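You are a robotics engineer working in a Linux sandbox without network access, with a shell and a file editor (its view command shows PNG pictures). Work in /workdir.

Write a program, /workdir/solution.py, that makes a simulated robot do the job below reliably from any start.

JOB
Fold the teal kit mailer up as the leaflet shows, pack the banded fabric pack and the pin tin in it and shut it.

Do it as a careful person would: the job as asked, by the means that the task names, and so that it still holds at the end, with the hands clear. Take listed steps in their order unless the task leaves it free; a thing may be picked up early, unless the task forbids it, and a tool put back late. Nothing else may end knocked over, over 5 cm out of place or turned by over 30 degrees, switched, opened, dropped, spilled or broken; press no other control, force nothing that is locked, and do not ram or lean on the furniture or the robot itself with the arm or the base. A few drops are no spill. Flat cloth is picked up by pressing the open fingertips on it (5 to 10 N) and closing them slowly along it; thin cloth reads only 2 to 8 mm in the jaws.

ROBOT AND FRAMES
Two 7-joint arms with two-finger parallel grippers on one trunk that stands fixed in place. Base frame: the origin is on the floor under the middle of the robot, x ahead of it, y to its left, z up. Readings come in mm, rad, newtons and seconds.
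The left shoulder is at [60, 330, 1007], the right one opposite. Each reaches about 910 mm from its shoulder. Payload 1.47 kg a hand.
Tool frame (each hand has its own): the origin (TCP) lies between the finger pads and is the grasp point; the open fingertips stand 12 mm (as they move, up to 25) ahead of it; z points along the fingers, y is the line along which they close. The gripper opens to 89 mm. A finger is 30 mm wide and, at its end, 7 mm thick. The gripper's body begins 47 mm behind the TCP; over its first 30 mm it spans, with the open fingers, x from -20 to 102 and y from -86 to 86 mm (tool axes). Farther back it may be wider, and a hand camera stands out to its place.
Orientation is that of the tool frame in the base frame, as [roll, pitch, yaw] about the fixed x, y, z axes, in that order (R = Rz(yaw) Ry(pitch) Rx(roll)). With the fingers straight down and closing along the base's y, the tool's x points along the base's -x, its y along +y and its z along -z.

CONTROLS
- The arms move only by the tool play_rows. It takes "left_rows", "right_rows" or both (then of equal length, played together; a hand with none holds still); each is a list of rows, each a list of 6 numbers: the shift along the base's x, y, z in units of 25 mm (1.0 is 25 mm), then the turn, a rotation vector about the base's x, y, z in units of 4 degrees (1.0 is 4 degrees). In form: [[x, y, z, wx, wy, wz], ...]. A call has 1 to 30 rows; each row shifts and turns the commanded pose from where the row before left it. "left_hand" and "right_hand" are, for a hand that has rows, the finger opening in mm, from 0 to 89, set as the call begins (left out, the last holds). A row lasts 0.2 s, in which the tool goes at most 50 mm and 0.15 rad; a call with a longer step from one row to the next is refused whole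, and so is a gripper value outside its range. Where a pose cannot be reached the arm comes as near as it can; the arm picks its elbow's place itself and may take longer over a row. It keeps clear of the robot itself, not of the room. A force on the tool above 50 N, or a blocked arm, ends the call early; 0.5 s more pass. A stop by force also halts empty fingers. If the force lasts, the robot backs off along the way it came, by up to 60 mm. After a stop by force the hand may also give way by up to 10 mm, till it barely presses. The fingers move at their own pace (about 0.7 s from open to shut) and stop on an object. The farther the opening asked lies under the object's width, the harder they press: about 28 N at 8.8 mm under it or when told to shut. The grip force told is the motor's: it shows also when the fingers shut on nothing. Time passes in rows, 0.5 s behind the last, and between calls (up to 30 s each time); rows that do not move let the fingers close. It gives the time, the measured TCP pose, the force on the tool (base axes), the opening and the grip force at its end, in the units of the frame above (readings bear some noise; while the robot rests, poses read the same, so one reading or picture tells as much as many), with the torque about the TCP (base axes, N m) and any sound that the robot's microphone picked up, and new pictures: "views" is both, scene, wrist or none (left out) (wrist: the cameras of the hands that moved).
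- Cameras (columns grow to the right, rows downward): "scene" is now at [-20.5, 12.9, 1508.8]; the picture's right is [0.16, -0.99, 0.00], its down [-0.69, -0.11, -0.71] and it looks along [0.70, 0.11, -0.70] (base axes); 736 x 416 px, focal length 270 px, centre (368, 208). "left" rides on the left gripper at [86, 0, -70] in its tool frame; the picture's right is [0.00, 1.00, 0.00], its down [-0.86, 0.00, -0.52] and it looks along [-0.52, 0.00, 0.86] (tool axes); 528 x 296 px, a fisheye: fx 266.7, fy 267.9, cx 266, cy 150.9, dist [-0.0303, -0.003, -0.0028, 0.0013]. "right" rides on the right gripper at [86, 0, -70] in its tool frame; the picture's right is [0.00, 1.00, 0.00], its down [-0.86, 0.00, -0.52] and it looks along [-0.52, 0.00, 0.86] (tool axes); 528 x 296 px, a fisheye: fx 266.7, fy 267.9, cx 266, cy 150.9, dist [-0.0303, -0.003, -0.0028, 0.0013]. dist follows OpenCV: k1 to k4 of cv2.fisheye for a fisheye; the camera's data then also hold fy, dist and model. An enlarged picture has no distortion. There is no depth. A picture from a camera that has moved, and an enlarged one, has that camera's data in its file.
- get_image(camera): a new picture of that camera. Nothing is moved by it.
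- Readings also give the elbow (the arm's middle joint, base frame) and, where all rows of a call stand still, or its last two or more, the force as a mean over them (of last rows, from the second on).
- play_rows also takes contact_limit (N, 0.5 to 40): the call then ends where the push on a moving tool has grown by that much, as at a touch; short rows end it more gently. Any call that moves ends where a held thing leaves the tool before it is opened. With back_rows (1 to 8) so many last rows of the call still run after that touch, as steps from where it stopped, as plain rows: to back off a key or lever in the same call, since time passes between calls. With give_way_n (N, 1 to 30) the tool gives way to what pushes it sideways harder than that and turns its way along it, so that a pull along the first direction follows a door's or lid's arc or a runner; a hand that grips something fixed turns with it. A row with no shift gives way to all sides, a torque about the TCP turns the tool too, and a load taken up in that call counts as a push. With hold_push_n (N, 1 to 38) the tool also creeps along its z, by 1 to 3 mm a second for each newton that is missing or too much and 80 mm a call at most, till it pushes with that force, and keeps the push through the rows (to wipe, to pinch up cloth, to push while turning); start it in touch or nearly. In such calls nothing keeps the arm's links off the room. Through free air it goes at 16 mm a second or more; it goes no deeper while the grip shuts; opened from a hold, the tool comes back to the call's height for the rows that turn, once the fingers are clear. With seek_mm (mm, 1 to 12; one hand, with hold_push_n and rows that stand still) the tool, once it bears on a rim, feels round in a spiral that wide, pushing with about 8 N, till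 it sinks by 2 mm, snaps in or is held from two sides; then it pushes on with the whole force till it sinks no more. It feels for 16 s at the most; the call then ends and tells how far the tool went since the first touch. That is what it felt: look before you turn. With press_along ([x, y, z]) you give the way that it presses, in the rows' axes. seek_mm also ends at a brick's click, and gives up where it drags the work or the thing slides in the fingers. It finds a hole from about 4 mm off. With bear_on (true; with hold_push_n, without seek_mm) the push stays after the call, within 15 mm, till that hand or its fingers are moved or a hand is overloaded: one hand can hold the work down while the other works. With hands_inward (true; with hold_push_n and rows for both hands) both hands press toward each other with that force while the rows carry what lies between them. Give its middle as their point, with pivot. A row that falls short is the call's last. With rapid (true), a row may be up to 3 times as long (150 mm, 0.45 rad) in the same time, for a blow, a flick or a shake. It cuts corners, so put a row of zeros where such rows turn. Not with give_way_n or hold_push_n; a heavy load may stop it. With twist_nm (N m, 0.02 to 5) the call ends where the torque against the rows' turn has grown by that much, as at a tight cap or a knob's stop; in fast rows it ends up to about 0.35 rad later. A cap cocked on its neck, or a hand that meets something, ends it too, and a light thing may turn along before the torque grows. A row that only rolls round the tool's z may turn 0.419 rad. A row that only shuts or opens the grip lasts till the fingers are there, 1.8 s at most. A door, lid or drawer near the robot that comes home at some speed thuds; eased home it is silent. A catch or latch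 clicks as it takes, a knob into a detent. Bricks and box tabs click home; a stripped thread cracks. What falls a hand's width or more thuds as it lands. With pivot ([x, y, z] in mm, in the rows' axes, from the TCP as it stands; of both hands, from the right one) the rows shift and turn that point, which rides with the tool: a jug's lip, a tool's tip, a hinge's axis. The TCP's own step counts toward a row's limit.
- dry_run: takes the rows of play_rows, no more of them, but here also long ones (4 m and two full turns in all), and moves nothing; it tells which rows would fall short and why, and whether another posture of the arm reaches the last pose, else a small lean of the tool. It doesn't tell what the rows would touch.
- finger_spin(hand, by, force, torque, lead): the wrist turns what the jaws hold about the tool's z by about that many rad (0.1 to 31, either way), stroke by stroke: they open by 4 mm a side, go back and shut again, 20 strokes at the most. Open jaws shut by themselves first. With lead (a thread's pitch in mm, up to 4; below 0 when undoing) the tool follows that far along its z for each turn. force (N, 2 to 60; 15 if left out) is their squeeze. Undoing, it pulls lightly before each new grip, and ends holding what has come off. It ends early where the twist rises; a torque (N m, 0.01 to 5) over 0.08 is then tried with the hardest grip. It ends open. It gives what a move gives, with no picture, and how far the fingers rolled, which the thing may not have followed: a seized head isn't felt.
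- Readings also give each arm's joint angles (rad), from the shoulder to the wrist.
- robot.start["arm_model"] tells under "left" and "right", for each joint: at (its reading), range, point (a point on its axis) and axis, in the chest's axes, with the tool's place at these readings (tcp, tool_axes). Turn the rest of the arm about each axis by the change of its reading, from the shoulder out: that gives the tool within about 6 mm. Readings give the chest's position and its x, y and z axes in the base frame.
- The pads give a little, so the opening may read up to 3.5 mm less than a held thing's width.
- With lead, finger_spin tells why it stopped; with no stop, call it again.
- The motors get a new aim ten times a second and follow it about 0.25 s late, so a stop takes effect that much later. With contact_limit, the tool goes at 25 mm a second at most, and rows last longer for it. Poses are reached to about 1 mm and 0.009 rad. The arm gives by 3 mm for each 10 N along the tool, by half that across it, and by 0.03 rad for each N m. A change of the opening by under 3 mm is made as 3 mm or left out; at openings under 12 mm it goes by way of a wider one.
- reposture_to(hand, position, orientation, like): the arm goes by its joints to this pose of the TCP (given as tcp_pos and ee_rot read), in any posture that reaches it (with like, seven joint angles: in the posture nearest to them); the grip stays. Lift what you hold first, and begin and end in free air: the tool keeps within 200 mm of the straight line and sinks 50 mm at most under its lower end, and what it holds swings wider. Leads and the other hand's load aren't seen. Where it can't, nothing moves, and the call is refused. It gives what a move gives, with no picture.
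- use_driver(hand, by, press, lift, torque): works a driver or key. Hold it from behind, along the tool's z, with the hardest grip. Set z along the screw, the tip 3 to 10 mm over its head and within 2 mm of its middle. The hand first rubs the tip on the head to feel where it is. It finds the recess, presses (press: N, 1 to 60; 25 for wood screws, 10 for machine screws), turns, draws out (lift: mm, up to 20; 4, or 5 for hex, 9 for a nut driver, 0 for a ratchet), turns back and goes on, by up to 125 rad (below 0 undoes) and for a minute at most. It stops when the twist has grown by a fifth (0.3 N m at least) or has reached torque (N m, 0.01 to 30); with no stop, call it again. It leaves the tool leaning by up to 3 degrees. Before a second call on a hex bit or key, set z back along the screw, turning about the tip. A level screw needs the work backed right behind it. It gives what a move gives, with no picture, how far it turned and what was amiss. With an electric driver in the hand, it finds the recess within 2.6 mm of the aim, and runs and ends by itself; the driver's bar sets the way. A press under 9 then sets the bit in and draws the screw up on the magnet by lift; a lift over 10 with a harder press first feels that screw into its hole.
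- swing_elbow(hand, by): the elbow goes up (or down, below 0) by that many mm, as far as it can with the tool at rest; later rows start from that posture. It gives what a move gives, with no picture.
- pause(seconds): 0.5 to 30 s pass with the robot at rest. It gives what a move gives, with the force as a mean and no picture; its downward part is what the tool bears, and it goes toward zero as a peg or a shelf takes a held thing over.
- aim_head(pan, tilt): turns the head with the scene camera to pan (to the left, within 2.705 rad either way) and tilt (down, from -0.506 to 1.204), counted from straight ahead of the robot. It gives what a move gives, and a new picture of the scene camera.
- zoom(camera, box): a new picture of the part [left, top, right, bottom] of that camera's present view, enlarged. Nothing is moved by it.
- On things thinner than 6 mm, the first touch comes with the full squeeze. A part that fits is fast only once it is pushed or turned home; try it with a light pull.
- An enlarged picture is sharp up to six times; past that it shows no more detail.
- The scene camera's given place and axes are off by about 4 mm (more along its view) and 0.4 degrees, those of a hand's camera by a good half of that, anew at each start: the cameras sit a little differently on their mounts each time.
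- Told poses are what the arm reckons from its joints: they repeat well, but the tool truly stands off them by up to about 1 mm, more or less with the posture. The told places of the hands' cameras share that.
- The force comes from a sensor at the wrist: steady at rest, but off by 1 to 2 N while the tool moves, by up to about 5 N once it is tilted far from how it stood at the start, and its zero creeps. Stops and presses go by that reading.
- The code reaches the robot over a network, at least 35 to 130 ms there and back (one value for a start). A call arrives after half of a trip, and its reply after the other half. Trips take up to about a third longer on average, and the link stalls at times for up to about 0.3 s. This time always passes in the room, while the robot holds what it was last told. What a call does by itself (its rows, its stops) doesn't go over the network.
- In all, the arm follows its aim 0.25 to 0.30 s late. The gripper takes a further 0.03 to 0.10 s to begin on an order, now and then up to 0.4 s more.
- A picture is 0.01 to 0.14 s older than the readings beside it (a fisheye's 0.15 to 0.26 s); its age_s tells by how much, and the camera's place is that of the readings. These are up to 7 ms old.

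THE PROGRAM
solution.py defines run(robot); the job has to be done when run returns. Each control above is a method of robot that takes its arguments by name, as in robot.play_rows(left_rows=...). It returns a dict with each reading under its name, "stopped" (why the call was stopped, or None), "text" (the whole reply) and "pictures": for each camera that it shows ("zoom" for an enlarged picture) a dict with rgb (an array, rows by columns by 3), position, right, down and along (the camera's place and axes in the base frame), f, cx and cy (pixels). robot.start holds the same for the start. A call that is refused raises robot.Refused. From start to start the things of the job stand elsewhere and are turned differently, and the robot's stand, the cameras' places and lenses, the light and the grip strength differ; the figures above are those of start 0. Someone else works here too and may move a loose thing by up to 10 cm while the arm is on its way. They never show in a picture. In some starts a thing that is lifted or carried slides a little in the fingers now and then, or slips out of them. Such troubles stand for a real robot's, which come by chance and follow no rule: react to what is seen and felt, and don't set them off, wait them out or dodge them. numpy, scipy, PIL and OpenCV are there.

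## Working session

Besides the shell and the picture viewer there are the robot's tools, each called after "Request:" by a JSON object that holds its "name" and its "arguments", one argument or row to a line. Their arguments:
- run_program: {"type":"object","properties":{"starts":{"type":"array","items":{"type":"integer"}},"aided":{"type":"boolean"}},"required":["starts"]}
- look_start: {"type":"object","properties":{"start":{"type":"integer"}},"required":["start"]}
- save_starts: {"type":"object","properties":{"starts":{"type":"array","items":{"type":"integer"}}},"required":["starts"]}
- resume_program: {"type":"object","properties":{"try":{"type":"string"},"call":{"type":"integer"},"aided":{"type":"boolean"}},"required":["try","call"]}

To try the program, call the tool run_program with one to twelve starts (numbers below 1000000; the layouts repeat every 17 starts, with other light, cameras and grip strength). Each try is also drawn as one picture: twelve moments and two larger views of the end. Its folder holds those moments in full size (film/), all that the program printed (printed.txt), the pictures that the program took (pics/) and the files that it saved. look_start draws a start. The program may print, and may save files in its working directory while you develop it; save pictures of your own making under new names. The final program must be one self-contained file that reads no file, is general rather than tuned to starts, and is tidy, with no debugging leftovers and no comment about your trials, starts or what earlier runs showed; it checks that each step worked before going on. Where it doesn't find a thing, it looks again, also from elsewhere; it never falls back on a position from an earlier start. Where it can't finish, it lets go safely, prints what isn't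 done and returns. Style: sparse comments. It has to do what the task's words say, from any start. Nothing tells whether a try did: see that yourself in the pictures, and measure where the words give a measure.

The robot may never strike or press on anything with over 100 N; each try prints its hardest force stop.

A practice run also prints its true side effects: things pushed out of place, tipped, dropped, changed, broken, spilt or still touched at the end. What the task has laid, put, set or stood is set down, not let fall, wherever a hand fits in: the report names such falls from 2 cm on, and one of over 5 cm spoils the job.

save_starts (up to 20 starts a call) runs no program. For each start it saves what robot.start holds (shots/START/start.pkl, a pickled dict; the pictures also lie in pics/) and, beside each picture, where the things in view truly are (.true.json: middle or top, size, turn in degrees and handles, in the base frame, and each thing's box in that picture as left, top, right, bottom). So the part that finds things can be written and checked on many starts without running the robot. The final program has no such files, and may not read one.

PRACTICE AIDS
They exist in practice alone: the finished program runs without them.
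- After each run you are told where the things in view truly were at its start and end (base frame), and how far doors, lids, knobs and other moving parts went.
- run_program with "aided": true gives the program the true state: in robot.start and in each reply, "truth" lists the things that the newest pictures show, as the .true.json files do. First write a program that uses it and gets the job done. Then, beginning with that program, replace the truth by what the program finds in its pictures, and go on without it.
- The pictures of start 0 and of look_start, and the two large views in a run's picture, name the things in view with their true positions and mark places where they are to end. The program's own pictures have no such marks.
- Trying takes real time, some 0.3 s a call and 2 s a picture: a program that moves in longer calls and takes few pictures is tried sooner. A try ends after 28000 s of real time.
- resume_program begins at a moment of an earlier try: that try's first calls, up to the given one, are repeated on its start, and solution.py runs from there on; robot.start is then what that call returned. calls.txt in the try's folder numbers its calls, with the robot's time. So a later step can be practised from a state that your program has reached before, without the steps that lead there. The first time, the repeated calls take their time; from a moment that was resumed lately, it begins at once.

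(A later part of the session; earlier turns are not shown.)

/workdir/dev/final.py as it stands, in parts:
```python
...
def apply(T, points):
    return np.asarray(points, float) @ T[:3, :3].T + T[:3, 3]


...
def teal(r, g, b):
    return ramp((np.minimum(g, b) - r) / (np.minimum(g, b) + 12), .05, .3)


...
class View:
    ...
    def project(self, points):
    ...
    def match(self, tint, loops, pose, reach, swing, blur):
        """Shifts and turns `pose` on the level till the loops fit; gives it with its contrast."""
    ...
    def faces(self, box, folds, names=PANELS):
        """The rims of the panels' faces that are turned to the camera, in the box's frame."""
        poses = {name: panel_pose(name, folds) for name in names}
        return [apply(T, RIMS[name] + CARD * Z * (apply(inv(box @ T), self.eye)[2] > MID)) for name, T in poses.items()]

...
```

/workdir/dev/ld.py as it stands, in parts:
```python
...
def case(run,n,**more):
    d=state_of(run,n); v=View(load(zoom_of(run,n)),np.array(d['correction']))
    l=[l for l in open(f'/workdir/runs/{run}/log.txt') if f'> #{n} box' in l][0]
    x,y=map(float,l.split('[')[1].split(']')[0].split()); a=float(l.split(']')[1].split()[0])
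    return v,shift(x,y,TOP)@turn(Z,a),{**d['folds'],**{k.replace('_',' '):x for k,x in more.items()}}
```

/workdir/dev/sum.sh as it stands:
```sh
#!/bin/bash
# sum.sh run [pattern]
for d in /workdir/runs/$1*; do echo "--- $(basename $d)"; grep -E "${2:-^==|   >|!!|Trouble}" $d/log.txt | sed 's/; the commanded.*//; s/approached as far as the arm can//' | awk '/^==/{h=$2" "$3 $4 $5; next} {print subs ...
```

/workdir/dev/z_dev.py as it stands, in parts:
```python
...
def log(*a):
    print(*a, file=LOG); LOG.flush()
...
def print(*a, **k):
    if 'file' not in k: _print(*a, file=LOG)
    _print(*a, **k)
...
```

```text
truly, at the start (base frame, mm): teal kit mailer middle [563.0, 11.0, 741.0], turned -129.0 degrees; banded fabric pack middle [569.0, 301.0, 749.0], turned 21.0 degrees; teal kit mailer inside top [566.0, 9.0, 743.0], turned -129.0 degrees; pin tin middle [640.0, -354.0, 749.0], turned -118.0 degrees; teal kit mailer right inner wall middle [442.0, -135.0, 741.0], turned to 0.0 degrees (shut 90.0, open 0.0); teal kit mailer right wall top middle [464.0, -109.0, 741.0], turned to 0.0 degrees (shut 90.0, open 0.0); teal kit mailer front wall middle [495.0, 67.0, 741.0], turned to 0.0 degrees (shut 90.0, open 0.0); teal kit mailer right front ear middle [426.0, -19.0, 741.0], turned to -0.0 degrees (shut 90.0, open 0.0); teal kit mailer right outer wall middle [486.0, -82.0, 741.0], turned to -0.0 degrees (shut 90.0, open 0.0); teal kit mailer left front ear middle [565.0, 151.0, 741.0], turned to -0.0 degrees (shut 90.0, open 0.0); teal kit mailer right back ear middle [560.0, -129.0, 741.0], turned to 0.0 degrees (shut 90.0, open 0.0); teal kit mailer left outer wall middle [639.0, 104.0, 741.0], turned to -0.0 degrees (shut 90.0, open 0.0); teal kit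 mailer right lid wing middle [634.0, -177.0, 741.0], turned to 0.0 degrees (shut 90.0, open 0.0); teal kit mailer back wall middle [631.0, -45.0, 741.0], turned to -0.0 degrees (shut 90.0, open 0.0); teal kit mailer left wall top middle [661.0, 131.0, 741.0], turned to 0.0 degrees (shut 90.0, open 0.0)
truly, at the end (base frame, mm): teal kit mailer middle [483.0, 1.0, 741.0], turned -89.0 degrees; banded fabric pack middle [486.0, 31.0, 752.0], turned 1.0 degrees; teal kit mailer inside top [487.0, 1.0, 743.0], turned -89.0 degrees; pin tin middle [484.0, -35.0, 752.0], turned 1.0 degrees; teal kit mailer left wall top middle [482.0, 86.0, 804.0], turned to 92.0 degrees (shut 90.0, open 0.0); teal kit mailer right wall top middle [484.0, -85.0, 804.0], turned to 92.8 degrees (shut 90.0, open 0.0); teal kit mailer left front ear middle [451.0, 85.0, 772.0], turned to 89.5 degrees (shut 90.0, open 0.0); teal kit mailer right front ear middle [452.0, -85.0, 772.0], turned to 89.5 degrees (shut 90.0, open 0.0); teal kit mailer left outer wall middle [482.0, 89.0, 773.0], turned to 89.6 degrees (shut 90.0, open 0.0); teal kit mailer right outer wall middle [484.0, -88.0, 773.0], turned to 89.6 degrees (shut 90.0, open 0.0); teal kit mailer left inner wall middle [482.0, 82.0, 773.0], turned to 87.3 degrees (shut 90.0, open 0.0); teal kit mailer right inner wall middle [484.0, -81.0, 773.0], turned to 86.6 degrees (shut 90.0, open 0.0); teal kit mailer left lid wing middle [483.0, 74.0, 780.0], turned to 99.8 degrees (shut 90.0, open 0.0); teal kit mailer right lid wing middle [484.0, -74.0, 780.0], turned to 96.4 degrees (shut 90.0, open 0.0); teal kit mailer left back ear middle [513.0, 86.0, 771.0], turned to 89.5 degrees (shut 90.0, open 0.0); teal kit mailer right back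 ear middle [515.0, -84.0, 771.0], turned to 89.5 degrees (shut 90.0, open 0.0)
truly, parts that move: teal kit mailer right inner wall turns from 90 (shut) to 0 (open) degrees: 0 at the start, 0 to 106.4 on the way, 86.6 at the end; teal kit mailer right wall top turns from 90 (shut) to 0 (open) degrees: 0 at the start, -0.6 to 99.4 on the way, 92.8 at the end; teal kit mailer front wall turns from 90 (shut) to 0 (open) degrees: 0 at the start, 0 to 137 on the way, 89.1 at the end; teal kit mailer right front ear turns from 90 (shut) to 0 (open) degrees: -0 at the start, -4.5 to 154.1 on the way, 89.5 at the end; teal kit mailer right outer wall turns from 90 (shut) to 0 (open) degrees: -0 at the start, -0.1 to 90.4 on the way, 89.6 at the end; teal kit mailer left front ear turns from 90 (shut) to 0 (open) degrees: -0 at the start, -4.5 to 153.4 on the way, 89.5 at the end; teal kit mailer right back ear turns from 90 (shut) to 0 (open) degrees: 0 at the start, -39.5 to 151.2 on the way, 89.5 at the end; teal kit mailer left outer wall turns from 90 (shut) to 0 (open) degrees: -0 at the start, -0.1 to 90.4 on the way, 89.6 at the end
The mailer is folded, packed and shut.

start 21: the program ran to its end; ended at 877 s after 388 calls; force stops 1, the hardest at 50 N; side effects: none; picture: runs/049_start21/film.png
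truly, at the start (base frame, mm): teal kit mailer middle [630.0, -135.0, 741.0], turned 17.0 degrees; banded fabric pack middle [552.0, 222.0, 749.0], turned -69.0 degrees; teal kit mailer inside top [628.0, -132.0, 743.0], turned 17.0 degrees; pin tin middle [632.0, -372.0, 749.0], turned -121.0 degrees; teal kit mailer left inner wall middle [448.0, -190.0, 741.0], turned to 0.0 degrees (shut 90.0, open 0.0); teal kit mailer left wall top middle [481.0, -180.0, 741.0], turned to 0.0 degrees (shut 90.0, open 0.0); teal kit mailer tuck flap middle [555.0, 111.0, 741.0], turned to -0.0 degrees (shut 90.0, open 0.0); teal kit mailer left lid wing middle [483.0, 3.0, 741.0], turned to 0.0 degrees (shut 90.0, open 0.0); teal kit mailer left outer wall middle [515.0, -170.0, 741.0], turned to -0.0 degrees (shut 90.0, open 0.0); teal kit mailer left front ear middle [549.0, -250.0, 741.0], turned to -0.0 degrees (shut 90.0, open 0.0); teal kit mailer lid middle [579.0, 32.0, 741.0], turned to -0.0 degrees (shut 90.0, open 0.0); teal kit mailer left back ear middle [499.0, -84.0, 741.0], turned to 0.0 degrees (shut 90.0, open 0.0); teal kit mailer back wall middle [604.0, -51.0, 741.0], turned to -0.0 degrees (shut 90.0, open 0.0); teal kit mailer right lid wing middle [675.0, 61.0, 741.0], turned to 0.0 degrees (shut 90.0, open 0.0); teal kit mailer front wall middle [655.0, -219.0, 741.0], turned to 0.0 degrees (shut 90.0, open 0.0); teal kit mailer right back ear middle [710.0, -21.0, 741.0], turned to 0.0 degrees (shut 90.0, open 0.0)
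truly, at the end (base frame, mm): teal kit mailer middle [484.0, -6.0, 741.0], turned -89.0 degrees; banded fabric pack middle [487.0, 24.0, 752.0], turned -179.0 degrees; teal kit mailer inside top [488.0, -6.0, 743.0], turned -89.0 degrees; pin tin middle [484.0, -42.0, 752.0], turned 1.0 degrees; teal kit mailer right wall top middle [486.0, -91.0, 804.0], turned to 92.9 degrees (shut 90.0, open 0.0); teal kit mailer left wall top middle [483.0, 79.0, 804.0], turned to 92.3 degrees (shut 90.0, open 0.0); teal kit mailer right front ear middle [454.0, -92.0, 772.0], turned to 89.5 degrees (shut 90.0, open 0.0); teal kit mailer right outer wall middle [486.0, -95.0, 773.0], turned to 89.6 degrees (shut 90.0, open 0.0); teal kit mailer right inner wall middle [486.0, -88.0, 773.0], turned to 86.4 degrees (shut 90.0, open 0.0); teal kit mailer left front ear middle [451.0, 78.0, 772.0], turned to 89.5 degrees (shut 90.0, open 0.0); teal kit mailer right lid wing middle [486.0, -80.0, 780.0], turned to 97.1 degrees (shut 90.0, open 0.0); teal kit mailer left outer wall middle [483.0, 82.0, 773.0], turned to 89.6 degrees (shut 90.0, open 0.0); teal kit mailer right back ear middle [517.0, -91.0, 771.0], turned to 89.5 degrees (shut 90.0, open 0.0); teal kit mailer left inner wall middle [483.0, 75.0, 773.0], turned to 87.1 degrees (shut 90.0, open 0.0); teal kit mailer left lid wing middle [483.0, 67.0, 780.0], turned to 99.1 degrees (shut 90.0, open 0.0); teal kit mailer left back ear middle [514.0, 79.0, 771.0], turned to 89.5 degrees (shut 90.0, open 0.0)
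truly, parts that move: teal kit mailer left inner wall turns from 90 (shut) to 0 (open) degrees: 0 at the start, 0 to 109 on the way, 87.1 at the end; teal kit mailer left wall top turns from 90 (shut) to 0 (open) degrees: 0 at the start, 0 to 94.1 on the way, 92.3 at the end; teal kit mailer tuck flap turns from 90 (shut) to 0 (open) degrees: -0 at the start, -1.1 to 112.1 on the way, 89.5 at the end; teal kit mailer left lid wing turns from 90 (shut) to 0 (open) degrees: 0 at the start, -0.1 to 166.7 on the way, 99.1 at the end; teal kit mailer left outer wall turns from 90 (shut) to 0 (open) degrees: -0 at the start, -0.1 to 90.4 on the way, 89.6 at the end; teal kit mailer left front ear turns from 90 (shut) to 0 (open) degrees: -0 at the start, -4.4 to 153.8 on the way, 89.5 at the end; teal kit mailer lid turns from 90 (shut) to 0 (open) degrees: -0 at the start, -1.8 to 90.1 on the way, 90.1 at the end; teal kit mailer left back ear turns from 90 (shut) to 0 (open) degrees: 0 at the start, -41.3 to 154.5 on the way, 89.5 at the end
Trouble: stopped in row 2 (left hand): the force on the tool passed its limit at 50 N (the readings are from after the stop); the commanded pose is now the measured one
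The mailer is folded, packed and shut.
```

```bash
cd /workdir/dev; for s in 3 10 21 5 6; do echo "=== $s"; grep -n -B4 -A1 "Trouble" ../runs/049_start$s/log.txt | grep -v STATE | cut -c1-190; done
```

```text
=== 3
60-   > #46 box [485.3  25.1] -49.6 err [-0.7  0.1] 0.4 est  | 
61-#47 t89 _run_code.slide_blank l p[523.  94. 775.] F[ 0.  0. -0.] w0.0 r p[ 494. -100.  775.] F[0. 0. 0.] w0.0 
62-#48 t91 _run_code.slide_blank l p[523.  95. 769.] F[-1.  2.  7.] w0.0 r p[495. -99. 770.] F[-3. -2.  9.] w0.0 
63-#49 t93 _run_code.slide_blank l p[494.  96. 770.] F[1. 1. 2.] w0.0 r p[508. -95. 772.] F[ 1. -1.  1.] w0.0   !! stops so far: 1, the hardest at 50 N | stopped in row 5 (right hand): the f
64:Trouble: stopped in row 5 (right hand): the force on the tool passed its limit at 50 N (the readings are from after the stop); the commanded pose is now the measured one
65-#50 t94 leave.grip l p[493.  96. 770.] F[ 1. -1.  2.] w16.0   !! stops so far: 1, the hardest at 50 N
--
75-   > #58 box [477.3  23.7] -43.3 err [-0.7 -0.3] -0.3 est  | 
76-#59 t115 _run_code.slide_blank l p[516.  96. 775.] F[ 0.  0. -0.] w0.0 r p[487. -97. 775.] F[ 1. -0. -0.] w0.0   !! stops so far: 1, the hardest at 50 N
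77-#60 t117 _run_code.slide_blank l p[516.  97. 769.] F[-3.  1.  8.] w0.0 r p[487. -97. 770.] F[-3. -2.  8.] w0.0   !! stops so far: 1, the hardest at 50 N
78-#61 t119 _run_code.slide_blank l p[478.  97. 770.] F[1. 1. 1.] w0.0 r p[510. -89. 771.] F[-0. -0.  2.] w0.0   !! stops so far: 2, the hardest at 50 N | stopped in row 7 (right hand): the 
79:Trouble: stopped in row 7 (right hand): the force on the tool passed its limit at 50 N (the readings are from after the stop); the commanded pose is now the measured one
80-#62 t120 leave.grip l p[478.  97. 770.] F[ 0. -0.  3.] w16.0   !! stops so far: 2, the hardest at 50 N
=== 10
100-#76 t191 fold_front.ease l p[471.  56. 792.] F[-0.  0. -0.] w0.0 r p[302. -64. 832.] F[-0.  0. -0.] w0.0 
101-#77 t193 fold_front.leave l p[471. 143. 910.] F[-0.  0. -0.] w0.0 
102-#78 t195 leave.park l p[400. 360. 980.] F[0. 0. 0.] w0.0 
103-#79 t197 fold_front.leave r p[ 276. -153.  910.] F[-1.  0. -1.] w0.0 
104:Trouble: reposture_to was refused: it found no way there; nothing moved
105-#81 t198 leave.grip l p[400. 360. 980.] F[0. 0. 0.] w15.9 
--
116-#90 t214 fold_front.hold_down l p[474.  56. 772.] F[-0.  0. -0.] w0.0 
117-#91 t216 hold_down.press l p[475.  55. 766.] F[-9.  4. 24.] w0.0 
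118-#92 t220 _run_code.fold_front r p[297. -47. 711.] F[-1.  0. -0.] w0.0 
119-#93 t224 _run_code.fold_front r p[396. -48. 798.] F[-1.  0.  1.] w0.0   !! stops so far: 1, the hardest at 50 N | stopped in row 19 (left hand): the force on the tool passed its limit at
120:Trouble: stopped in row 19 (left hand): the force on the tool passed its limit at 50 N (the readings are from after the stop); the commanded pose is now the measured one
121-#94 t226 leave.grip l p[477.  55. 767.] F[-1.  0.  2.] w16.3   !! stops so far: 1, the hardest at 50 N
=== 21
84-   > #64 box [471.  -38.4] 58.3 err [-0.  -0.4] 0.3 est  | 
85-#65 t138 _run_code.slide_blank l p[470.  84. 775.] F[ 0. -0.  0.] w0.0 r p[ 499. -107.  775.] F[-0.  0.  0.] w0.0 
86-#66 t140 _run_code.slide_blank l p[470.  84. 770.] F[-2. -0.  9.] w0.0 r p[ 499. -107.  770.] F[-3. -1.  8.] w0.0 
87-#67 t141 _run_code.slide_blank l p[473.  85. 771.] F[1. 0. 2.] w0.0 r p[ 499. -108.  771.] F[-0. -1.  2.] w0.0   !! stops so far: 1, the hardest at 50 N | stopped in row 2 (left hand): th
88:Trouble: stopped in row 2 (left hand): the force on the tool passed its limit at 50 N (the readings are from after the stop); the commanded pose is now the measured one
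89-#68 t142 leave.grip l p[473.  84. 771.] F[ 0. -0.  3.] w16.0   !! stops so far: 1, the hardest at 50 N
=== 5
37-   > #29 pin tin [ 611.1 -330.3] -90.4 err [ 0.1 -0.3] 0.6
38-#30 t55 set_aside.pick r p[ 611. -327.  794.] F[0. 0. 0.] w69.9 
39-#31 t57 set_aside.pick r p[ 611. -327.  769.] F[-0.  0. -0.] w69.9 
40-#32 t59 pick.grip r p[ 611. -327.  769.] F[ 0.  0. -0.] w34.7 
41:Trouble: the pin tin is not in the fingers
42-#33 t60 leave.grip l p[400. 360. 980.] F[-0. -0.  0.] w88.8 
=== 6
335-   = match pink reach 6 -> [473.9 467.3 740. ] yaw 60.8 fit 0.419 (0.0s)
336-   > #264 fabric pack [473.9 467.3] 60.8 err [-2.1 -1.7] 0.8
337-#265 t640 pack.pick l p[472. 465. 792.] F[-0.  0. -0.] w80.0 
338-#266 t642 pack.pick l p[474. 464. 774.] F[-1.  0.  3.] w80.4 
339:Trouble: stopped in row 5 (left hand): the force on the tool changed by as much as was asked; the commanded pose now lies on the row's line, as far along as the tool got
340-#267 t644 leave.grip l p[473. 464. 773.] F[-0. -0.  0.] w88.4 
--
412-#325 t765 leave.park r p[ 399. -360.  979.] F[ 0. -0.  0.] w55.2 
413-   = match teal reach 120 -> [473.5  -1.3 740. ] yaw 1.0 fit 0.167 (1.2s)
414-   = match teal reach 6 -> [473.5  -1.8 740. ] yaw 0.3 fit 0.193 (0.1s)
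415-   > #326 box [473.5  -1.8] 0.3 err [-0.5  0.2] -0.7 est  | lbear=90 lfear=90 linn=87 lout=90 ltop=92 lwin=98 rbear=90 rfear=90 rinn=86 rout=90 rtop=93
416:Trouble: the left wing does not stay folded
417-#327 t768 leave.grip l p[400. 360. 980.] F[-0. -0.  0.] w16.0 
```

```bash
cd /workdir/dev; f(){ sed -n "$2" ../runs/049_start$1/log.txt | grep -v "STATE\|= match" | sed 's/_run_code.//; s/stops so far: [0-9], the hardest at 50 N//; s/; the commanded.*//' | cut -c1-${3:-170}; }; echo 2; grep -n "^==" ../runs/049_start2/log.txt | tail -5; n=$(grep -n "== #.* right_back" ../runs/049_start2/log.txt | cut -d: -f1); f 2 "$n,$((n+62))p"
```

```text
2
136:== #105 crease_back ()
157:== #120 fold_ears ('right',)
186:== #143 fold_ears ('left',)
215:== #166 right_back ()
239:== #182 roll_side ('left',)
== #166 right_back ()
#167 t423 right_back.park l p[400. 360. 979.] F[-0.  0. -0.] w0.0 
   > #168 box [478.    0.1] -0.2 err [-1.   1.1] -0.2 est bac=75 | lbear=78 lfear=81 rbear=81 rfear=81
#169 t425 hold_front.park r p[ 400. -360.  980.] F[-0.  0.  0.] w39.9 
   > #170 box [478.    0.1] -0.2 err [-1.   1.1] -0.2 est fro=82 | lbear=78 lfear=81 rbear=81 rfear=81
#171 t429 right_back.hold_front r p[408. -65. 836.] F[-0.  0.  0.] w39.9 
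#172 t430 right_back.hold_front r p[415. -45. 786.] F[-0.  0.  0.] w39.9 
#173 t432 pinch.grip r p[415. -45. 786.] F[-0.  1.  0.] w2.7 
#174 t433 right_back.hold_front r p[418. -45. 786.] F[-1.  0.  0.] w2.7 
#175 t438 right_back.get_behind l p[577.  86. 785.] F[-1.  0.  0.] w0.0 
#176 t440 right_back l p[558.  85. 798.] F[0. 0. 0.] w0.0 
#177 t442 right_back l p[577. 207. 876.] F[-1.  0.  0.] w0.0 
#178 t445 right_back.park l p[400. 360. 979.] F[-1.  0. -0.] w0.0 
#179 t446 leave.grip r p[418. -45. 787.] F[-0.  1.  0.] w39.9 
#180 t448 right_back.leave r p[ 415. -128.  910.] F[-0.  1.  0.] w39.9 
#181 t450 leave.park r p[ 400. -359.  980.] F[-0.  1.  0.] w39.9 
   > #182 box [478.   -0.9] -0.4 err [-1.   0.1] -0.4 est bac=88 | lbear=78 lfear=81 rbear=80 rfear=81
== #182 roll_side ('left',)
#183 t455 roll_side.park l p[400. 360. 980.] F[-1.  0. -0.] w0.0 
#184 t455 hold_front.park r p[ 400. -359.  980.] F[-0.  1.  0.] w39.9 
   > #185 box [478.   -0.4] -0.4 err [-1.   0.6] -0.4 est fro=82 | lbear=78 lfear=81 rbear=80 rfear=81
#186 t459 roll_side.hold_front r p[408. -65. 836.] F[-0.  0.  0.] w39.9 
#187 t461 roll_side.hold_front r p[416. -44. 785.] F[-0.  1.  0.] w39.9 
#188 t462 pinch.grip r p[415. -44. 785.] F[0. 1. 0.] w2.7 
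#189 t463 roll_side.hold_front r p[420. -44. 786.] F[-0.  1.  0.] w2.7 
#190 t465 roll_side r p[348. -44. 786.] F[0. 0. 0.] w2.7 
#191 t468 roll_side l p[367. 264. 727.] F[-1.  0.  0.] w0.0 
#192 t469 roll_side l p[368. 216. 728.] F[-0.  4.  0.] w0.0 
#193 t471 roll_side l p[367. 216. 775.] F[-1.  0. -1.] w0.0 
#194 t472 roll_side l p[440. 216. 776.] F[-1.  1. -0.] w0.0 r p[420. -44. 786.] F[0. 0. 0.] w2.7 
#195 t476 roll_side l p[475. 110. 874.] F[-0.  1.  0.] w0.0 
#196 t477 roll_side l p[466. 130. 862.] F[-0.  1.  0.] w53.6 
#197 t480 roll_side l p[474.  75. 825.] F[-0.  1.  2.] w54.0 
#198 t481 roll_side l p[478.  69. 809.] F[-1.  0.  2.] w50.9 
#199 t483 roll_side l p[478.  68. 796.] F[-1. -1.  2.] w47.1 
#200 t484 roll_side l p[479.  72. 785.] F[-1. -1.  2.] w40.3 
#201 t485 roll_side l p[478.  76. 778.] F[-0. -1.  1.] w31.5 
#202 t487 roll_side l p[478.  85. 779.] F[-1.  2. -0.] w9.1 
#203 t490 roll_side.press l p[479.  83. 778.] F[-9. 10. 32.] w9.1 
#204 t492 roll_side.grip l p[479.  84. 778.] F[-1.  0.  0.] w23.9 
#205 t494 roll_side.ease l p[479.  84. 839.] F[-1.  0.  0.] w23.9 
#206 t496 roll_side l p[478.  84. 848.] F[-1.  0.  0.] w0.0 
#207 t497 roll_side l p[478.  84. 834.] F[-1.  0.  0.] w0.0 
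#208 t500 roll_side.press l p[478.  82. 832.] F[-8.  5. 23.] w0.0 
#209 t501 roll_side.ease l p[477.  84. 872.] F[-1.  0.  0.] w0.0 
#210 t503 roll_side.leave l p[477. 144. 931.] F[-1.  0. -0.] w0.0 
#211 t506 leave.park l p[400. 360. 980.] F[-1.  0.  0.] w0.0 
#212 t507 leave.grip r p[420. -44. 786.] F[-0.  0.  0.] w39.9 
#213 t509 roll_side.leave r p[ 418. -127.  910.] F[-0.  0.  0.] w39.9 
#214 t510 leave.park r p[ 400. -361.  980.] F[-1.  0.  0.] w39.9 
Trouble: the tabs of the left wall do not click home
#215 t512 leave.grip l p[400. 360. 980.] F[-1.  0.  0.] w16.0 
#216 t513 let_go.leave l p[ 400.  420. 1040.] F[-0.  0.  0.] w16.0 
```

```bash
cd /workdir/dev; f(){ sed -n "$2" ../runs/049_start$1/log.txt | grep -v "STATE\|= match" | sed 's/_run_code.//; s/stops so far: [0-9], the hardest at 50 N//; s/; the commanded.*//; s/lbear=90 //; s/lfear=90 //; s/rbear=90 //; s/rfear=90 //; s/lout=90 //; s/rout=90 //' | cut -c1-${3:-170}; }; echo 7; n=$(grep -n "== #.* fold_wing ('left" ../runs/049_start7/log.txt | cut -d: -f1); f 7 "$n,$((n+100))p"
```

```text
7
== #294 fold_wing ('left',)
#295 t639 fold_wing.park l p[400. 360. 980.] F[-0.  0. -0.] w75.2 
   > #296 box [475.5  -0.8] 0.0 err [-1.5  0.2] 0.0 est  | linn=90 ltop=89 rinn=88 rtop=92
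#297 t645 hold_tuck.park r p[ 400. -360.  980.] F[-0.  0.  0.] w49.0 
#298 t648 fold_wing.hold_tuck r p[ 537.  -30. 1010.] F[-0.  0. -0.] w55.1 
#299 t650 fold_wing.hold_tuck r p[536. -13. 947.] F[-0. -0.  0.] w55.1 
#300 t652 pinch.grip r p[535. -13. 947.] F[-0.  0. -0.] w2.7 
#301 t652 fold_wing.hold_tuck r p[536. -13. 947.] F[-0.  0.  2.] w2.7 
#302 t655 fold_wing l p[577. 170. 898.] F[-2.  0.  1.] w0.0 
#303 t656 fold_wing l p[566. 126. 878.] F[-1.  1.  1.] w0.0 
#304 t662 fold_wing l p[504.  64. 879.] F[-3.  1.  2.] w0.0 
#305 t670 fold_wing.wait  
#306 t673 fold_wing l p[507. 116. 879.] F[-2.  1.  2.] w0.0 
#307 t674 fold_wing.leave l p[504. 268. 921.] F[-2.  0.  2.] w0.0 
#308 t677 leave.park l p[400. 360. 980.] F[-0. -0. -0.] w0.0 
#309 t679 leave.grip r p[535. -13. 946.] F[-0.  0.  0.] w55.1 
#310 t680 fold_wing.leave r p[ 536.  -88. 1003.] F[-1.  0.  0.] w55.1 
#311 t682 leave.park r p[ 400. -360.  980.] F[-0. -0.  0.] w55.1 
   > #312 box [475.   -1.3] 0.3 err [-1.  -0.3] 0.3 est  | linn=90 ltop=89 lwin=99 rinn=88 rtop=92
== #312 fold_wing ('right',)
#313 t685 fold_wing.park r p[ 400. -360.  979.] F[-0.  0. -0.] w55.1 
   > #314 box [475.   -1.3] 0.3 err [-1.  -0.3] 0.3 est  | linn=90 ltop=89 lwin=99 rinn=88 rtop=92
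#315 t688 hold_tuck.park l p[400. 360. 980.] F[ 0. -0.  0.] w0.0 
#316 t692 fold_wing.hold_tuck l p[ 536.   28. 1010.] F[-0.  0.  1.] w54.7 
#317 t693 fold_wing.hold_tuck l p[535.  11. 946.] F[-0.  0.  1.] w54.7 
#318 t695 pinch.grip l p[535.  11. 947.] F[-0. -0.  1.] w2.7 
#319 t696 fold_wing.hold_tuck l p[535.  11. 947.] F[-1. -1.  3.] w2.7 
#320 t698 fold_wing r p[ 578. -171.  898.] F[-1.  0. -0.] w0.0 
#321 t700 fold_wing r p[ 567. -127.  879.] F[-0.  0.  0.] w0.0 
#322 t705 fold_wing r p[504. -67. 878.] F[-2. -1.  0.] w0.0 
#323 t713 fold_wing.wait  
#324 t716 fold_wing r p[ 506. -118.  879.] F[-0.  0.  0.] w0.0 
#325 t717 fold_wing.leave r p[ 504. -269.  921.] F[-0.  0.  0.] w0.0 
#326 t719 leave.park r p[ 400. -360.  980.] F[-0.  0. -0.] w0.0 
#327 t720 leave.grip l p[536.  11. 945.] F[-1.  0.  1.] w54.7 
#328 t722 fold_wing.leave l p[ 536.   87. 1003.] F[-1.  0.  1.] w54.7 
#329 t724 leave.park l p[399. 360. 980.] F[-0.  0.  0.] w54.7 
   > #330 box [475.  -1.] 0.4 err [-1. -0.] 0.4 est  | linn=90 ltop=89 lwin=99 rinn=88 rtop=92 rwin=98
== #330 fold_tuck ()
   > #331 box [475.   -1.2] 0.4 err [-1.  -0.2] 0.4 est  | linn=90 ltop=89 lwin=99 rinn=88 rtop=92 rwin=98
#332 t727 hold_tuck.park l p[400. 360. 980.] F[-0.  0. -0.] w54.7 
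#333 t730 fold_tuck.hold_tuck l p[ 536.   28. 1010.] F[-1.  1.  0.] w54.7 
#334 t731 fold_tuck.hold_tuck l p[535.  10. 948.] F[-1.  0.  1.] w54.7 
#335 t733 pinch.grip l p[535.  11. 947.] F[-1.  0.  1.] w2.7 
#336 t734 fold_tuck.hold_tuck l p[535.  10. 947.] F[-1.  0.  4.] w2.7 
#337 t735 hold_rim.park r p[ 400. -360.  980.] F[ 0. -0. -0.] w0.0 
#338 t737 hold_rim.hold_down r p[ 468. -101.  833.] F[-0.  0.  0.] w0.0 
#339 t739 hold_down.press r p[ 468. -100.  825.] F[-9. -3. 26.] w0.0 
#340 t746 fold_tuck l p[503.  11. 905.] F[-3. -0.  3.] w2.7 
#341 t749 fold_tuck l p[506.  11. 932.] F[-1.  2.  5.] w3.0 
#342 t751 leave.grip l p[506.  11. 932.] F[-1.  1.  1.] w30.0 
#343 t752 fold_tuck.leave l p[434.  94. 979.] F[-2.  0.  1.] w30.0 
#344 t757 leave.park l p[400. 360. 980.] F[-0.  0.  0.] w30.0 
#345 t758 fold_tuck.leave r p[ 468. -201.  900.] F[ 0.  0. -0.] w0.0 
#346 t760 leave.park r p[ 400. -360.  981.] F[0. 0. 0.] w0.0 
   > #347 box [477.5  -0.9] 0.5 err [-1.5  0.1] 0.5 est  | linn=91 ltop=89 lwin=99 rinn=88 rtop=92 rwin=98
Trouble: the tuck flap does not stay folded
#348 t763 leave.grip l p[400. 360. 980.] F[0. 0. 1.] w46.0 
#349 t765 let_go.leave l p[ 400.  420. 1040.] F[-0.  0.  0.] w46.0 
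#350 t767 leave.park l p[400. 360. 980.] F[-0.  0.  0.] w46.0 
#351 t768 leave.grip r p[ 400. -360.  981.] F[-0. -0. -0.] w16.0 
#352 t770 let_go.leave r p[ 400. -420. 1040.] F[-0.  0. -0.] w16.0 
#353 t771 leave.park r p[ 400. -360.  980.] F[-0.  0.  0.] w16.0 
   > #354 box [478.   -0.6] 0.5 err [-1.   0.4] 0.5 est  | linn=91 ltop=89 lwin=99 rinn=88 rtop=92 rwin=98
#355 t774 hold_tuck.park l p[400. 360. 980.] F[-0.  0.  0.] w46.0 
#356 t778 fold_tuck.hold_tuck l p[ 539.   29. 1010.] F[-1.  1.  1.] w54.7 
#357 t779 fold_tuck.hold_tuck l p[538.  12. 947.] F[-1.  0.  0.] w54.7 
#358 t781 pinch.grip l p[538.  12. 948.] F[-1.  1.  2.] w2.7 
#359 t782 fold_tuck.hold_tuck l p[539.  12. 948.] F[-0.  1.  4.] w2.7 
#360 t782 hold_rim.park r p[ 400. -360.  980.] F[-0.  0.  0.] w16.0 
#361 t785 hold_rim.hold_down r p[472. -99. 832.] F[-0.  0.  0.] w0.0 
#362 t787 hold_down.press r p[ 471. -100.  825.] F[-8. -2. 23.] w0.0 
#363 t793 fold_tuck l p[506.  12. 904.] F[-3.  0.  0.] w2.7 
#364 t796 fold_tuck l p[510.  13. 932.] F[-1.  2.  4.] w3.0 
#365 t798 leave.grip l p[510.  12. 932.] F[-1.  0.  1.] w30.0 
#366 t799 fold_tuck.leave l p[437.  94. 979.] F[-1.  0.  1.] w30.0 
#367 t803 leave.park l p[400. 360. 980.] F[-0. -0.  0.] w30.0 
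#368 t804 fold_tuck.leave r p[ 471. -201.  899.] F[ 0.  0. -0.] w0.0 
#369 t806 leave.park r p[ 400. -360.  980.] F[-1.  0.  0.] w0.0 
   > #370 box [464.5  -0.2] 0.8 err [-0.5 -0.2] -0.2 est  | linn=91 ltop=89 lwin=99 rinn=88 rtop=92 rwin=98
Trouble: the tuck flap does not stay folded
#371 t808 leave.grip l p[400. 360. 980.] F[-0.  0.  0.] w46.0 
```

```bash
cd /workdir/dev; ./sum.sh 049_start14 | tail -22 | sed 's/lbear=90 //; s/lfear=90 //; s/rbear=90 //; s/rfear=90 //; s/lout=90 //; s/rout=90 //' | cut -c1-170; ./sum.sh 049_start15 | tail -9 | sed 's/lbear=90 //; s/lfear=90 //; s/rbear=90 //; s/rfear=90 //; s/lout=90 //; s/rout=90 //' | cut -c1-170; cat >> ld.py <<'E'
def crop(v,box,im=None,at=(20,0,80),w=130,h=150,k=2):
    im=v.picture['rgb'] if im is None else im
    c=v.project(apply(box,at)).astype(int); im=np.pad(im,((h,h),(w,w),(0,0)))
    return cv2.resize(im[c[1]:c[1]+2*h,c[0]:c[0]+2*w],None,fx=k,fy=k,interpolation=cv2.INTER_CUBIC)
def sheet(ims,cols,out='/tmp/m.png'):
    ims=ims+[ims[0]*0]*(-len(ims)%cols)
    Image.fromarray(np.vstack([np.hstack(ims[i:i+cols]) for i in range(0,len(ims),cols)])).save(out)
E
```

```text
   #275 t648 _run_code.roll_side r p[477. -76. 778.] F[ 0. -0.  2.] w30.4   !! stopped in row 4 (right hand): the held thing left the tool
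   #277 t653 roll_side.press r p[478. -85. 779.] F[ -6. -12.  31.] w9.6   !! heard: click, click
#288 pack('left',)    > #292 fabric pack [476.1 471.1] 59.9 err [-2.9  0.1] -0.1
      > #294 fabric pack [476.1 471.6] 59.9 err [-2.9  0.6] -0.1
      > #298 box [473.   -1.5] 0.0 err [-2.   0.5] 0.0 est  | rinn=86 rtop=93
#306 pack('right',)    > #310 pin tin [ 477.4 -471.4] -60.1 err [ 0.4 -3.4] -0.1
      > #312 pin tin [ 477.9 -471.4] -60.1 err [ 0.9 -3.4] -0.1
      > #316 box [474.   -2.5] -0.3 err [-1.  -0.5] -0.3 est  | linn=87 ltop=93 rinn=86 rtop=93
#324 fold_wing('left',)    > #326 box [473.5  -2.6] -0.3 err [-1.5 -0.6] -0.3 est  | linn=87 ltop=93 rinn=86 rtop=93
      > #342 box [472.5  -2.7] -0.3 err [-1.5  0.3] -0.3 est  | linn=87 ltop=92 lwin=97 rinn=86 rtop=93
   Trouble: the left wing does not stay folded
      > #350 box [473.   -2.8] -0.3 err [-1.   0.2] -0.3 est  | linn=87 ltop=92 lwin=97 rinn=86 rtop=93
      > #366 box [473.   -2.9] -0.3 err [-1.   0.1] -0.3 est  | linn=87 ltop=92 lwin=98 rinn=86 rtop=93
#366 fold_wing('right',)    > #368 box [473.   -3.1] -0.3 err [-1.  -0.1] -0.3 est  | linn=87 ltop=92 lwin=98 rinn=86 rtop=93
      > #384 box [472.   -2.9] -0.3 err [-1.   0.1] -0.3 est  | linn=87 ltop=92 lwin=98 rinn=86 rtop=93 rwin=100
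#384 fold_tuck()    > #385 box [472.   -2.8] -0.3 err [-1.   0.2] -0.3 est  | linn=87 ltop=92 lwin=98 rinn=86 rtop=93 rwin=100
      > #401 box [476.   -1.7] -0.3 err [-1.   0.3] -0.3 est  | linn=87 ltop=92 lwin=79 rinn=86 rtop=93 rwin=100
   Trouble: the tuck flap does not stay folded
      > #408 box [476.   -1.6] -0.4 err [-1.   0.4] -0.4 est  | linn=87 ltop=92 lwin=79 rinn=86 rtop=93 rwin=100
   Trouble: the tuck flap is not in the fingers
      > #419 box [476.   -1.6] -0.4 err [-1.   0.4] -0.4 est  | linn=87 ltop=92 lwin=79 rinn=86 rtop=93 rwin=100
   Trouble: the tuck flap is not in the fingers
      > #286 box [475.5  -1.1] -0.3 err [-1.5 -1.1] -0.3 est  | linn=87 ltop=92 rinn=86 rtop=93
#294 fold_wing('left',)    > #296 box [475.5  -0.7] -0.3 err [-1.5 -0.7] -0.3 est  | linn=87 ltop=92 rinn=86 rtop=93
      > #312 box [474.5  -0.8] -0.6 err [-0.5 -0.8] -0.6 est  | linn=87 ltop=92 lwin=98 rinn=86 rtop=93
#312 fold_wing('right',)    > #314 box [474.5  -0.9] -0.6 err [-0.5 -0.9] -0.6 est  | linn=87 ltop=92 lwin=98 rinn=86 rtop=93
      > #330 box [474.5  -0.2] -1.0 err [-0.5 -0.2] 0.0 est  | linn=87 ltop=92 lwin=98 rinn=86 rtop=93 rwin=98
#330 fold_tuck()    > #331 box [474.5  -0.5] -1.3 err [-0.5 -0.5] -0.3 est  | linn=87 ltop=92 lwin=98 rinn=86 rtop=93 rwin=98
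      > #347 box [477.  -1.] -2.2 err [-1. -1.] -0.2 est  | linn=87 ltop=92 lwin=89 rinn=87 rtop=93 rwin=97
#347 shut_lid()    > #349 box [477.5  -0.8] -2.2 err [-0.5 -0.8] -0.2 est  | linn=87 ltop=92 lwin=89 rinn=87 rtop=93 rwin=97
      > #364 box [479.   -0.3] -1.8 err [-1.  -0.3] 0.2 est  | linn=88 ltop=92 lwin=89 rinn=87 rtop=93 rwin=97
```

```bash
cd /workdir/dev; cat > t2.py <<'E'
from ld import *
ims=[]
for run,n,k in (('049_start7',347,dict(tuck=50)),('049_start7',370,dict(tuck=50)),('049_start6',326,dict(left_wing=95)),('049_start14',342,dict(left_wing=95)),('049_start14',401,dict(tuck=50)),('049_start15',347,dict(tuck=50))):
    v,box,folds=case(run,n,**k)
    outside = np.ones(v.planes[0].shape, np.uint8)
    for face in v.faces(box, folds): cv2.fillPoly(outside, [np.int32(v.project(apply(box, face)).round())], 0)
    pixel = np.linalg.norm(box[:3, 3] - v.eye) / v.picture['f']
    off = cv2.distanceTransform(outside, cv2.DIST_L2, 3) * pixel
    m=(teal(*v.planes) > .7) & (off > 3.5) & (off < 15); print(run,n,m.sum()*pixel**2)
    im=v.picture['rgb'].copy(); im[m]=(255,0,0); im[(off>0)&(off<1.2*pixel)]=(255,255,0)
    ims.append(crop(v,box,im,at=(20,0,90),w=120,h=140))
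sheet(ims,3)
E
python3 t2.py
```

```text
049_start7 347 2066.597837813324
049_start7 370 1603.912792247722
049_start6 326 165.656588220822
049_start14 342 170.95392335162177
049_start14 401 482.10736677789333
049_start15 347 132.2905782038583
```

View /tmp/m.png

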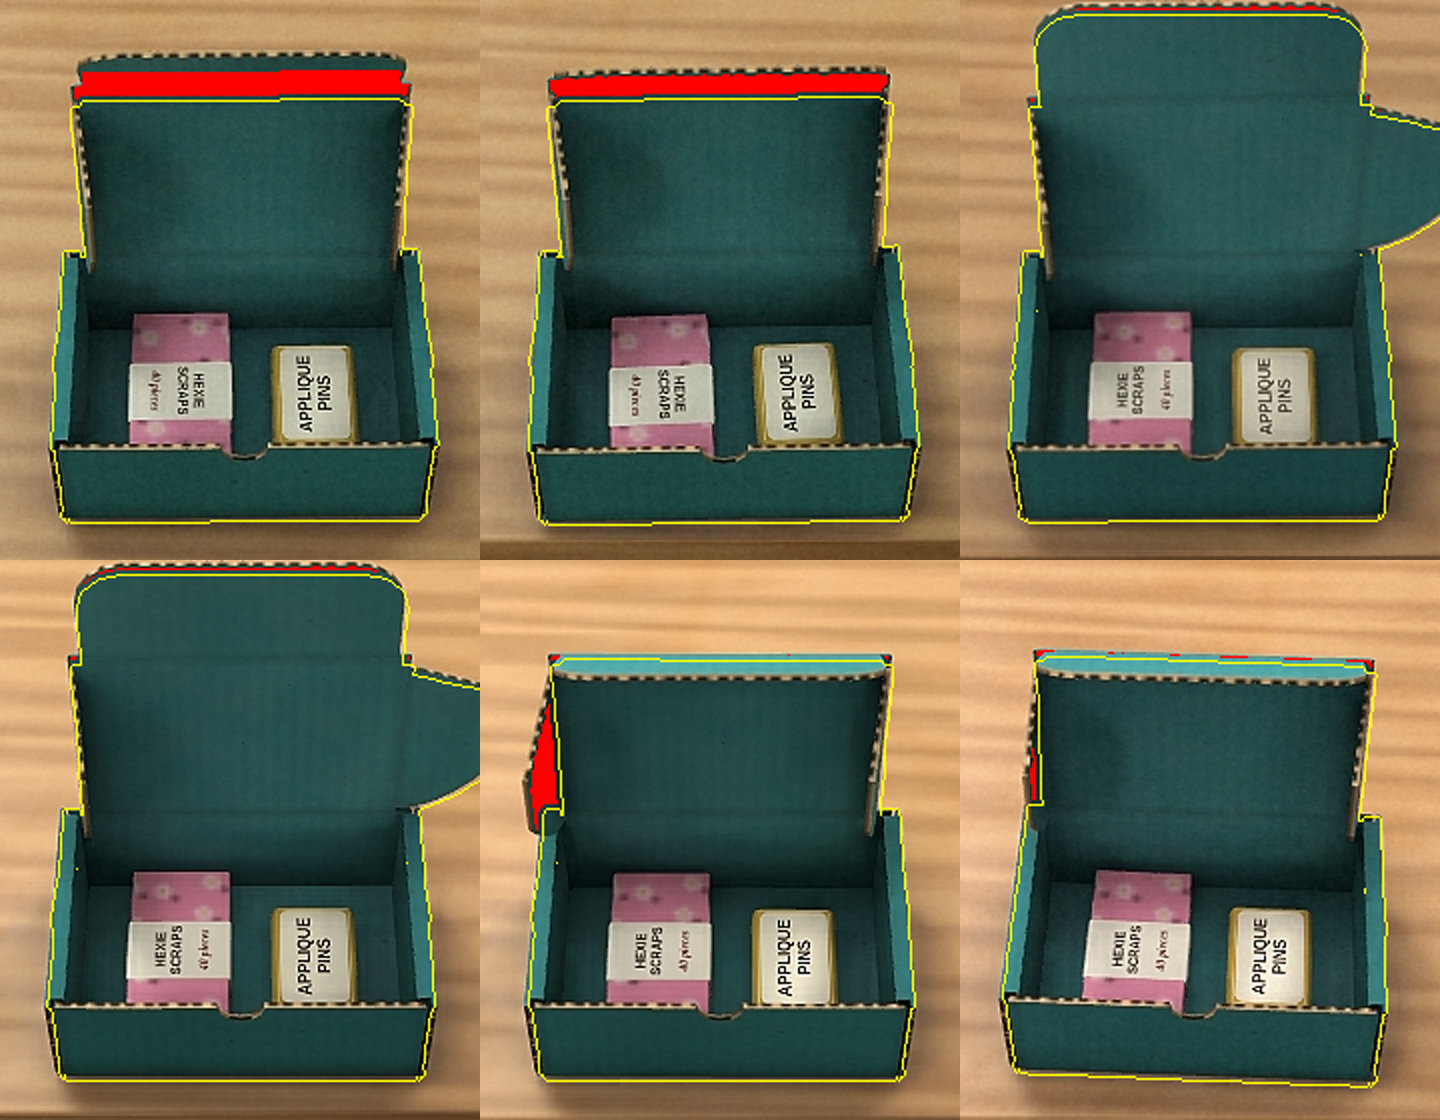

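```bash
cd /workdir/dev; cat > lg.sh <<'E'
#!/bin/bash
# lg.sh run first_call last_call
awk -v a=$2 -v b=$3 '{if (match($0,/^#[0-9]+/)) n=substr($0,2,RLENGTH-1)+0} n>=a && n<=b' /workdir/runs/$1/log.txt | grep -v "STATE\|= match" | sed 's/_run_code.//; s/  !! stops so far: [0-9], the hardest at [0-9]* N//; s/; the commanded.*//; s/[lr][bf]ear=90 //g; s/[lr]out=90 //g; s/\.\([] ]\)/\1/g; s/  */ /g; s/-0\([] ]\)/0\1/g; s/\[ /[/g' | cut -c1-${4:-170}
E
chmod +x lg.sh; grep -n "Trouble" -B6 -A3 ../runs/049_start7/log.txt | head -12 | cut -c1-170; ./lg.sh 049_start7 377 399; echo; ./lg.sh 049_start14 385 401
```

```text
339-#267 t593 pick.grip r p[ 475. -467.  770.] F[-0.  0.  0.] w42.2 
340-   = match teal reach 120 -> [476.   -0.6 740. ] yaw 0.3 fit 0.196 (1.2s)
341-   = match teal reach 6 -> [475.5  -0.6 740. ] yaw 0.0 fit 0.187 (0.1s)
342-   > #268 box [475.5  -0.6] 0.0 err [-1.5  0.4] 0.0 est  | lbear=90 lfear=90 linn=90 lout=90 ltop=89 rbear=90 rfear=90 rinn=88 rout=90 rtop=92
343-#269 t595 _run_code.pack r p[ 475. -468.  870.] F[-0. -0. -1.] w42.2 
344-#270 t597 _run_code.pack r p[ 456. -321.  870.] F[-1.  1.  1.] w34.6   !! heard: thud | stopped in row 6 (right hand): the held thing left the tool; the commanded pos
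345:Trouble: stopped in row 6 (right hand): the held thing left the tool; the commanded pose is now the measured one
346-#271 t599 leave.grip l p[401. 359. 981.] F[-0. -0. -0.] w75.2 
347-#272 t600 let_go.leave l p[ 400.  420. 1041.] F[-0. -0. -0.] w75.2 
348-#273 t603 leave.park l p[400. 359. 980.] F[-0.  0. -0.] w75.2 
--
439-#344 t757 leave.park l p[400. 360. 980.] F[-0.  0.  0.] w30.0 
#378 t820 hold_tuck.park l p[400 360 980] F[0 0 0] w46.0 
#379 t823 fold_tuck.hold_tuck l p[525 30 1011] F[-1 1 1] w54.7 
#380 t824 fold_tuck.hold_tuck l p[524 13 947] F[-1 0 1] w54.7 
#381 t826 pinch.grip l p[526 12 952] F[0 0 6] w2.7 
#382 t827 fold_tuck.hold_tuck l p[526 12 952] F[0 1 8] w2.7 
#383 t827 hold_rim.park r p[399 -360 980] F[0 0 0] w16.0 
#384 t830 hold_rim.hold_down r p[458 -99 832] F[0 0 0] w0.0 
#385 t832 hold_down.press r p[458 -99 825] F[-10 -3 26] w0.0 
#386 t838 fold_tuck l p[491 13 904] F[-3 -2 0] w2.7 
#387 t841 fold_tuck l p[496 13 934] F[0 1 7] w2.7 
#388 t843 leave.grip l p[496 13 934] F[-1 1 0] w30.0 
#389 t845 fold_tuck.leave l p[422 96 978] F[-2 0 0] w30.0 
#390 t849 leave.park l p[400 360 981] F[0 0 0] w30.0 
#391 t851 fold_tuck.leave r p[460 -199 884] F[0 0 0] w0.0 
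#392 t853 leave.park r p[400 -360 980] F[0 0 0] w0.0 
 > #393 box [515.6 106.9] 9.6 err [-1.4 0.9] 0.6 est | bac=91 fro=90 linn=92 ltop=88 lwin=94 lid=-5 rtop=91 rwin=97 tuc=58
Trouble: the tuck flap does not stay folded
#394 t855 leave.grip l p[400 360 980] F[0 0 0] w46.0 
#395 t856 let_go.leave l p[400 420 1040] F[0 0 0] w46.0 
#396 t859 leave.park l p[400 360 980] F[0 0 0] w46.0 
#397 t860 leave.grip r p[401 -359 980] F[0 0 0] w16.0 
#398 t862 let_go.leave r p[400 -420 1040] F[-1 0 1] w16.0 
#399 t863 leave.park r p[400 -361 980] F[0 0 0] w16.0 
Not done: fold the tuck flap, shut the lid

#386 t876 hold_tuck.park l p[400 360 980] F[0 0 0] w54.4 
#387 t879 fold_tuck.hold_tuck l p[533 25 1010] F[0 0 0] w54.4 
#388 t880 fold_tuck.hold_tuck l p[532 9 946] F[0 0 0] w54.4 
#389 t882 pinch.grip l p[532 9 946] F[0 0 0] w2.8 
#390 t883 fold_tuck.hold_tuck l p[532 9 946] F[0 0 2] w2.8 
#391 t884 hold_rim.park r p[401 -360 980] F[0 0 0] w0.0 
#392 t886 hold_rim.hold_down r p[464 -102 832] F[0 0 0] w0.0 
#393 t889 hold_down.press r p[464 -102 825] F[-9 -2 25] w0.0 
#394 t895 fold_tuck l p[500 11 906] F[-1 2 4] w2.8 
#395 t898 fold_tuck l p[504 10 933] F[0 4 5] w3.2 
#396 t900 leave.grip l p[504 10 933] F[0 0 0] w30.0 
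#397 t902 fold_tuck.leave l p[430 93 978] F[0 1 0] w30.0 
#398 t906 leave.park l p[400 360 980] F[0 0 0] w30.0 
#399 t908 fold_tuck.leave r p[463 -203 898] F[0 0 0] w0.0 
#400 t909 leave.park r p[400 -360 980] F[0 0 0] w0.0 
 > #401 box [476 -1.7] -0.3 err [-1 0.3] -0.3 est | linn=87 ltop=92 lwin=79 rinn=86 rtop=93 rwin=100
Trouble: the tuck flap does not stay folded
```

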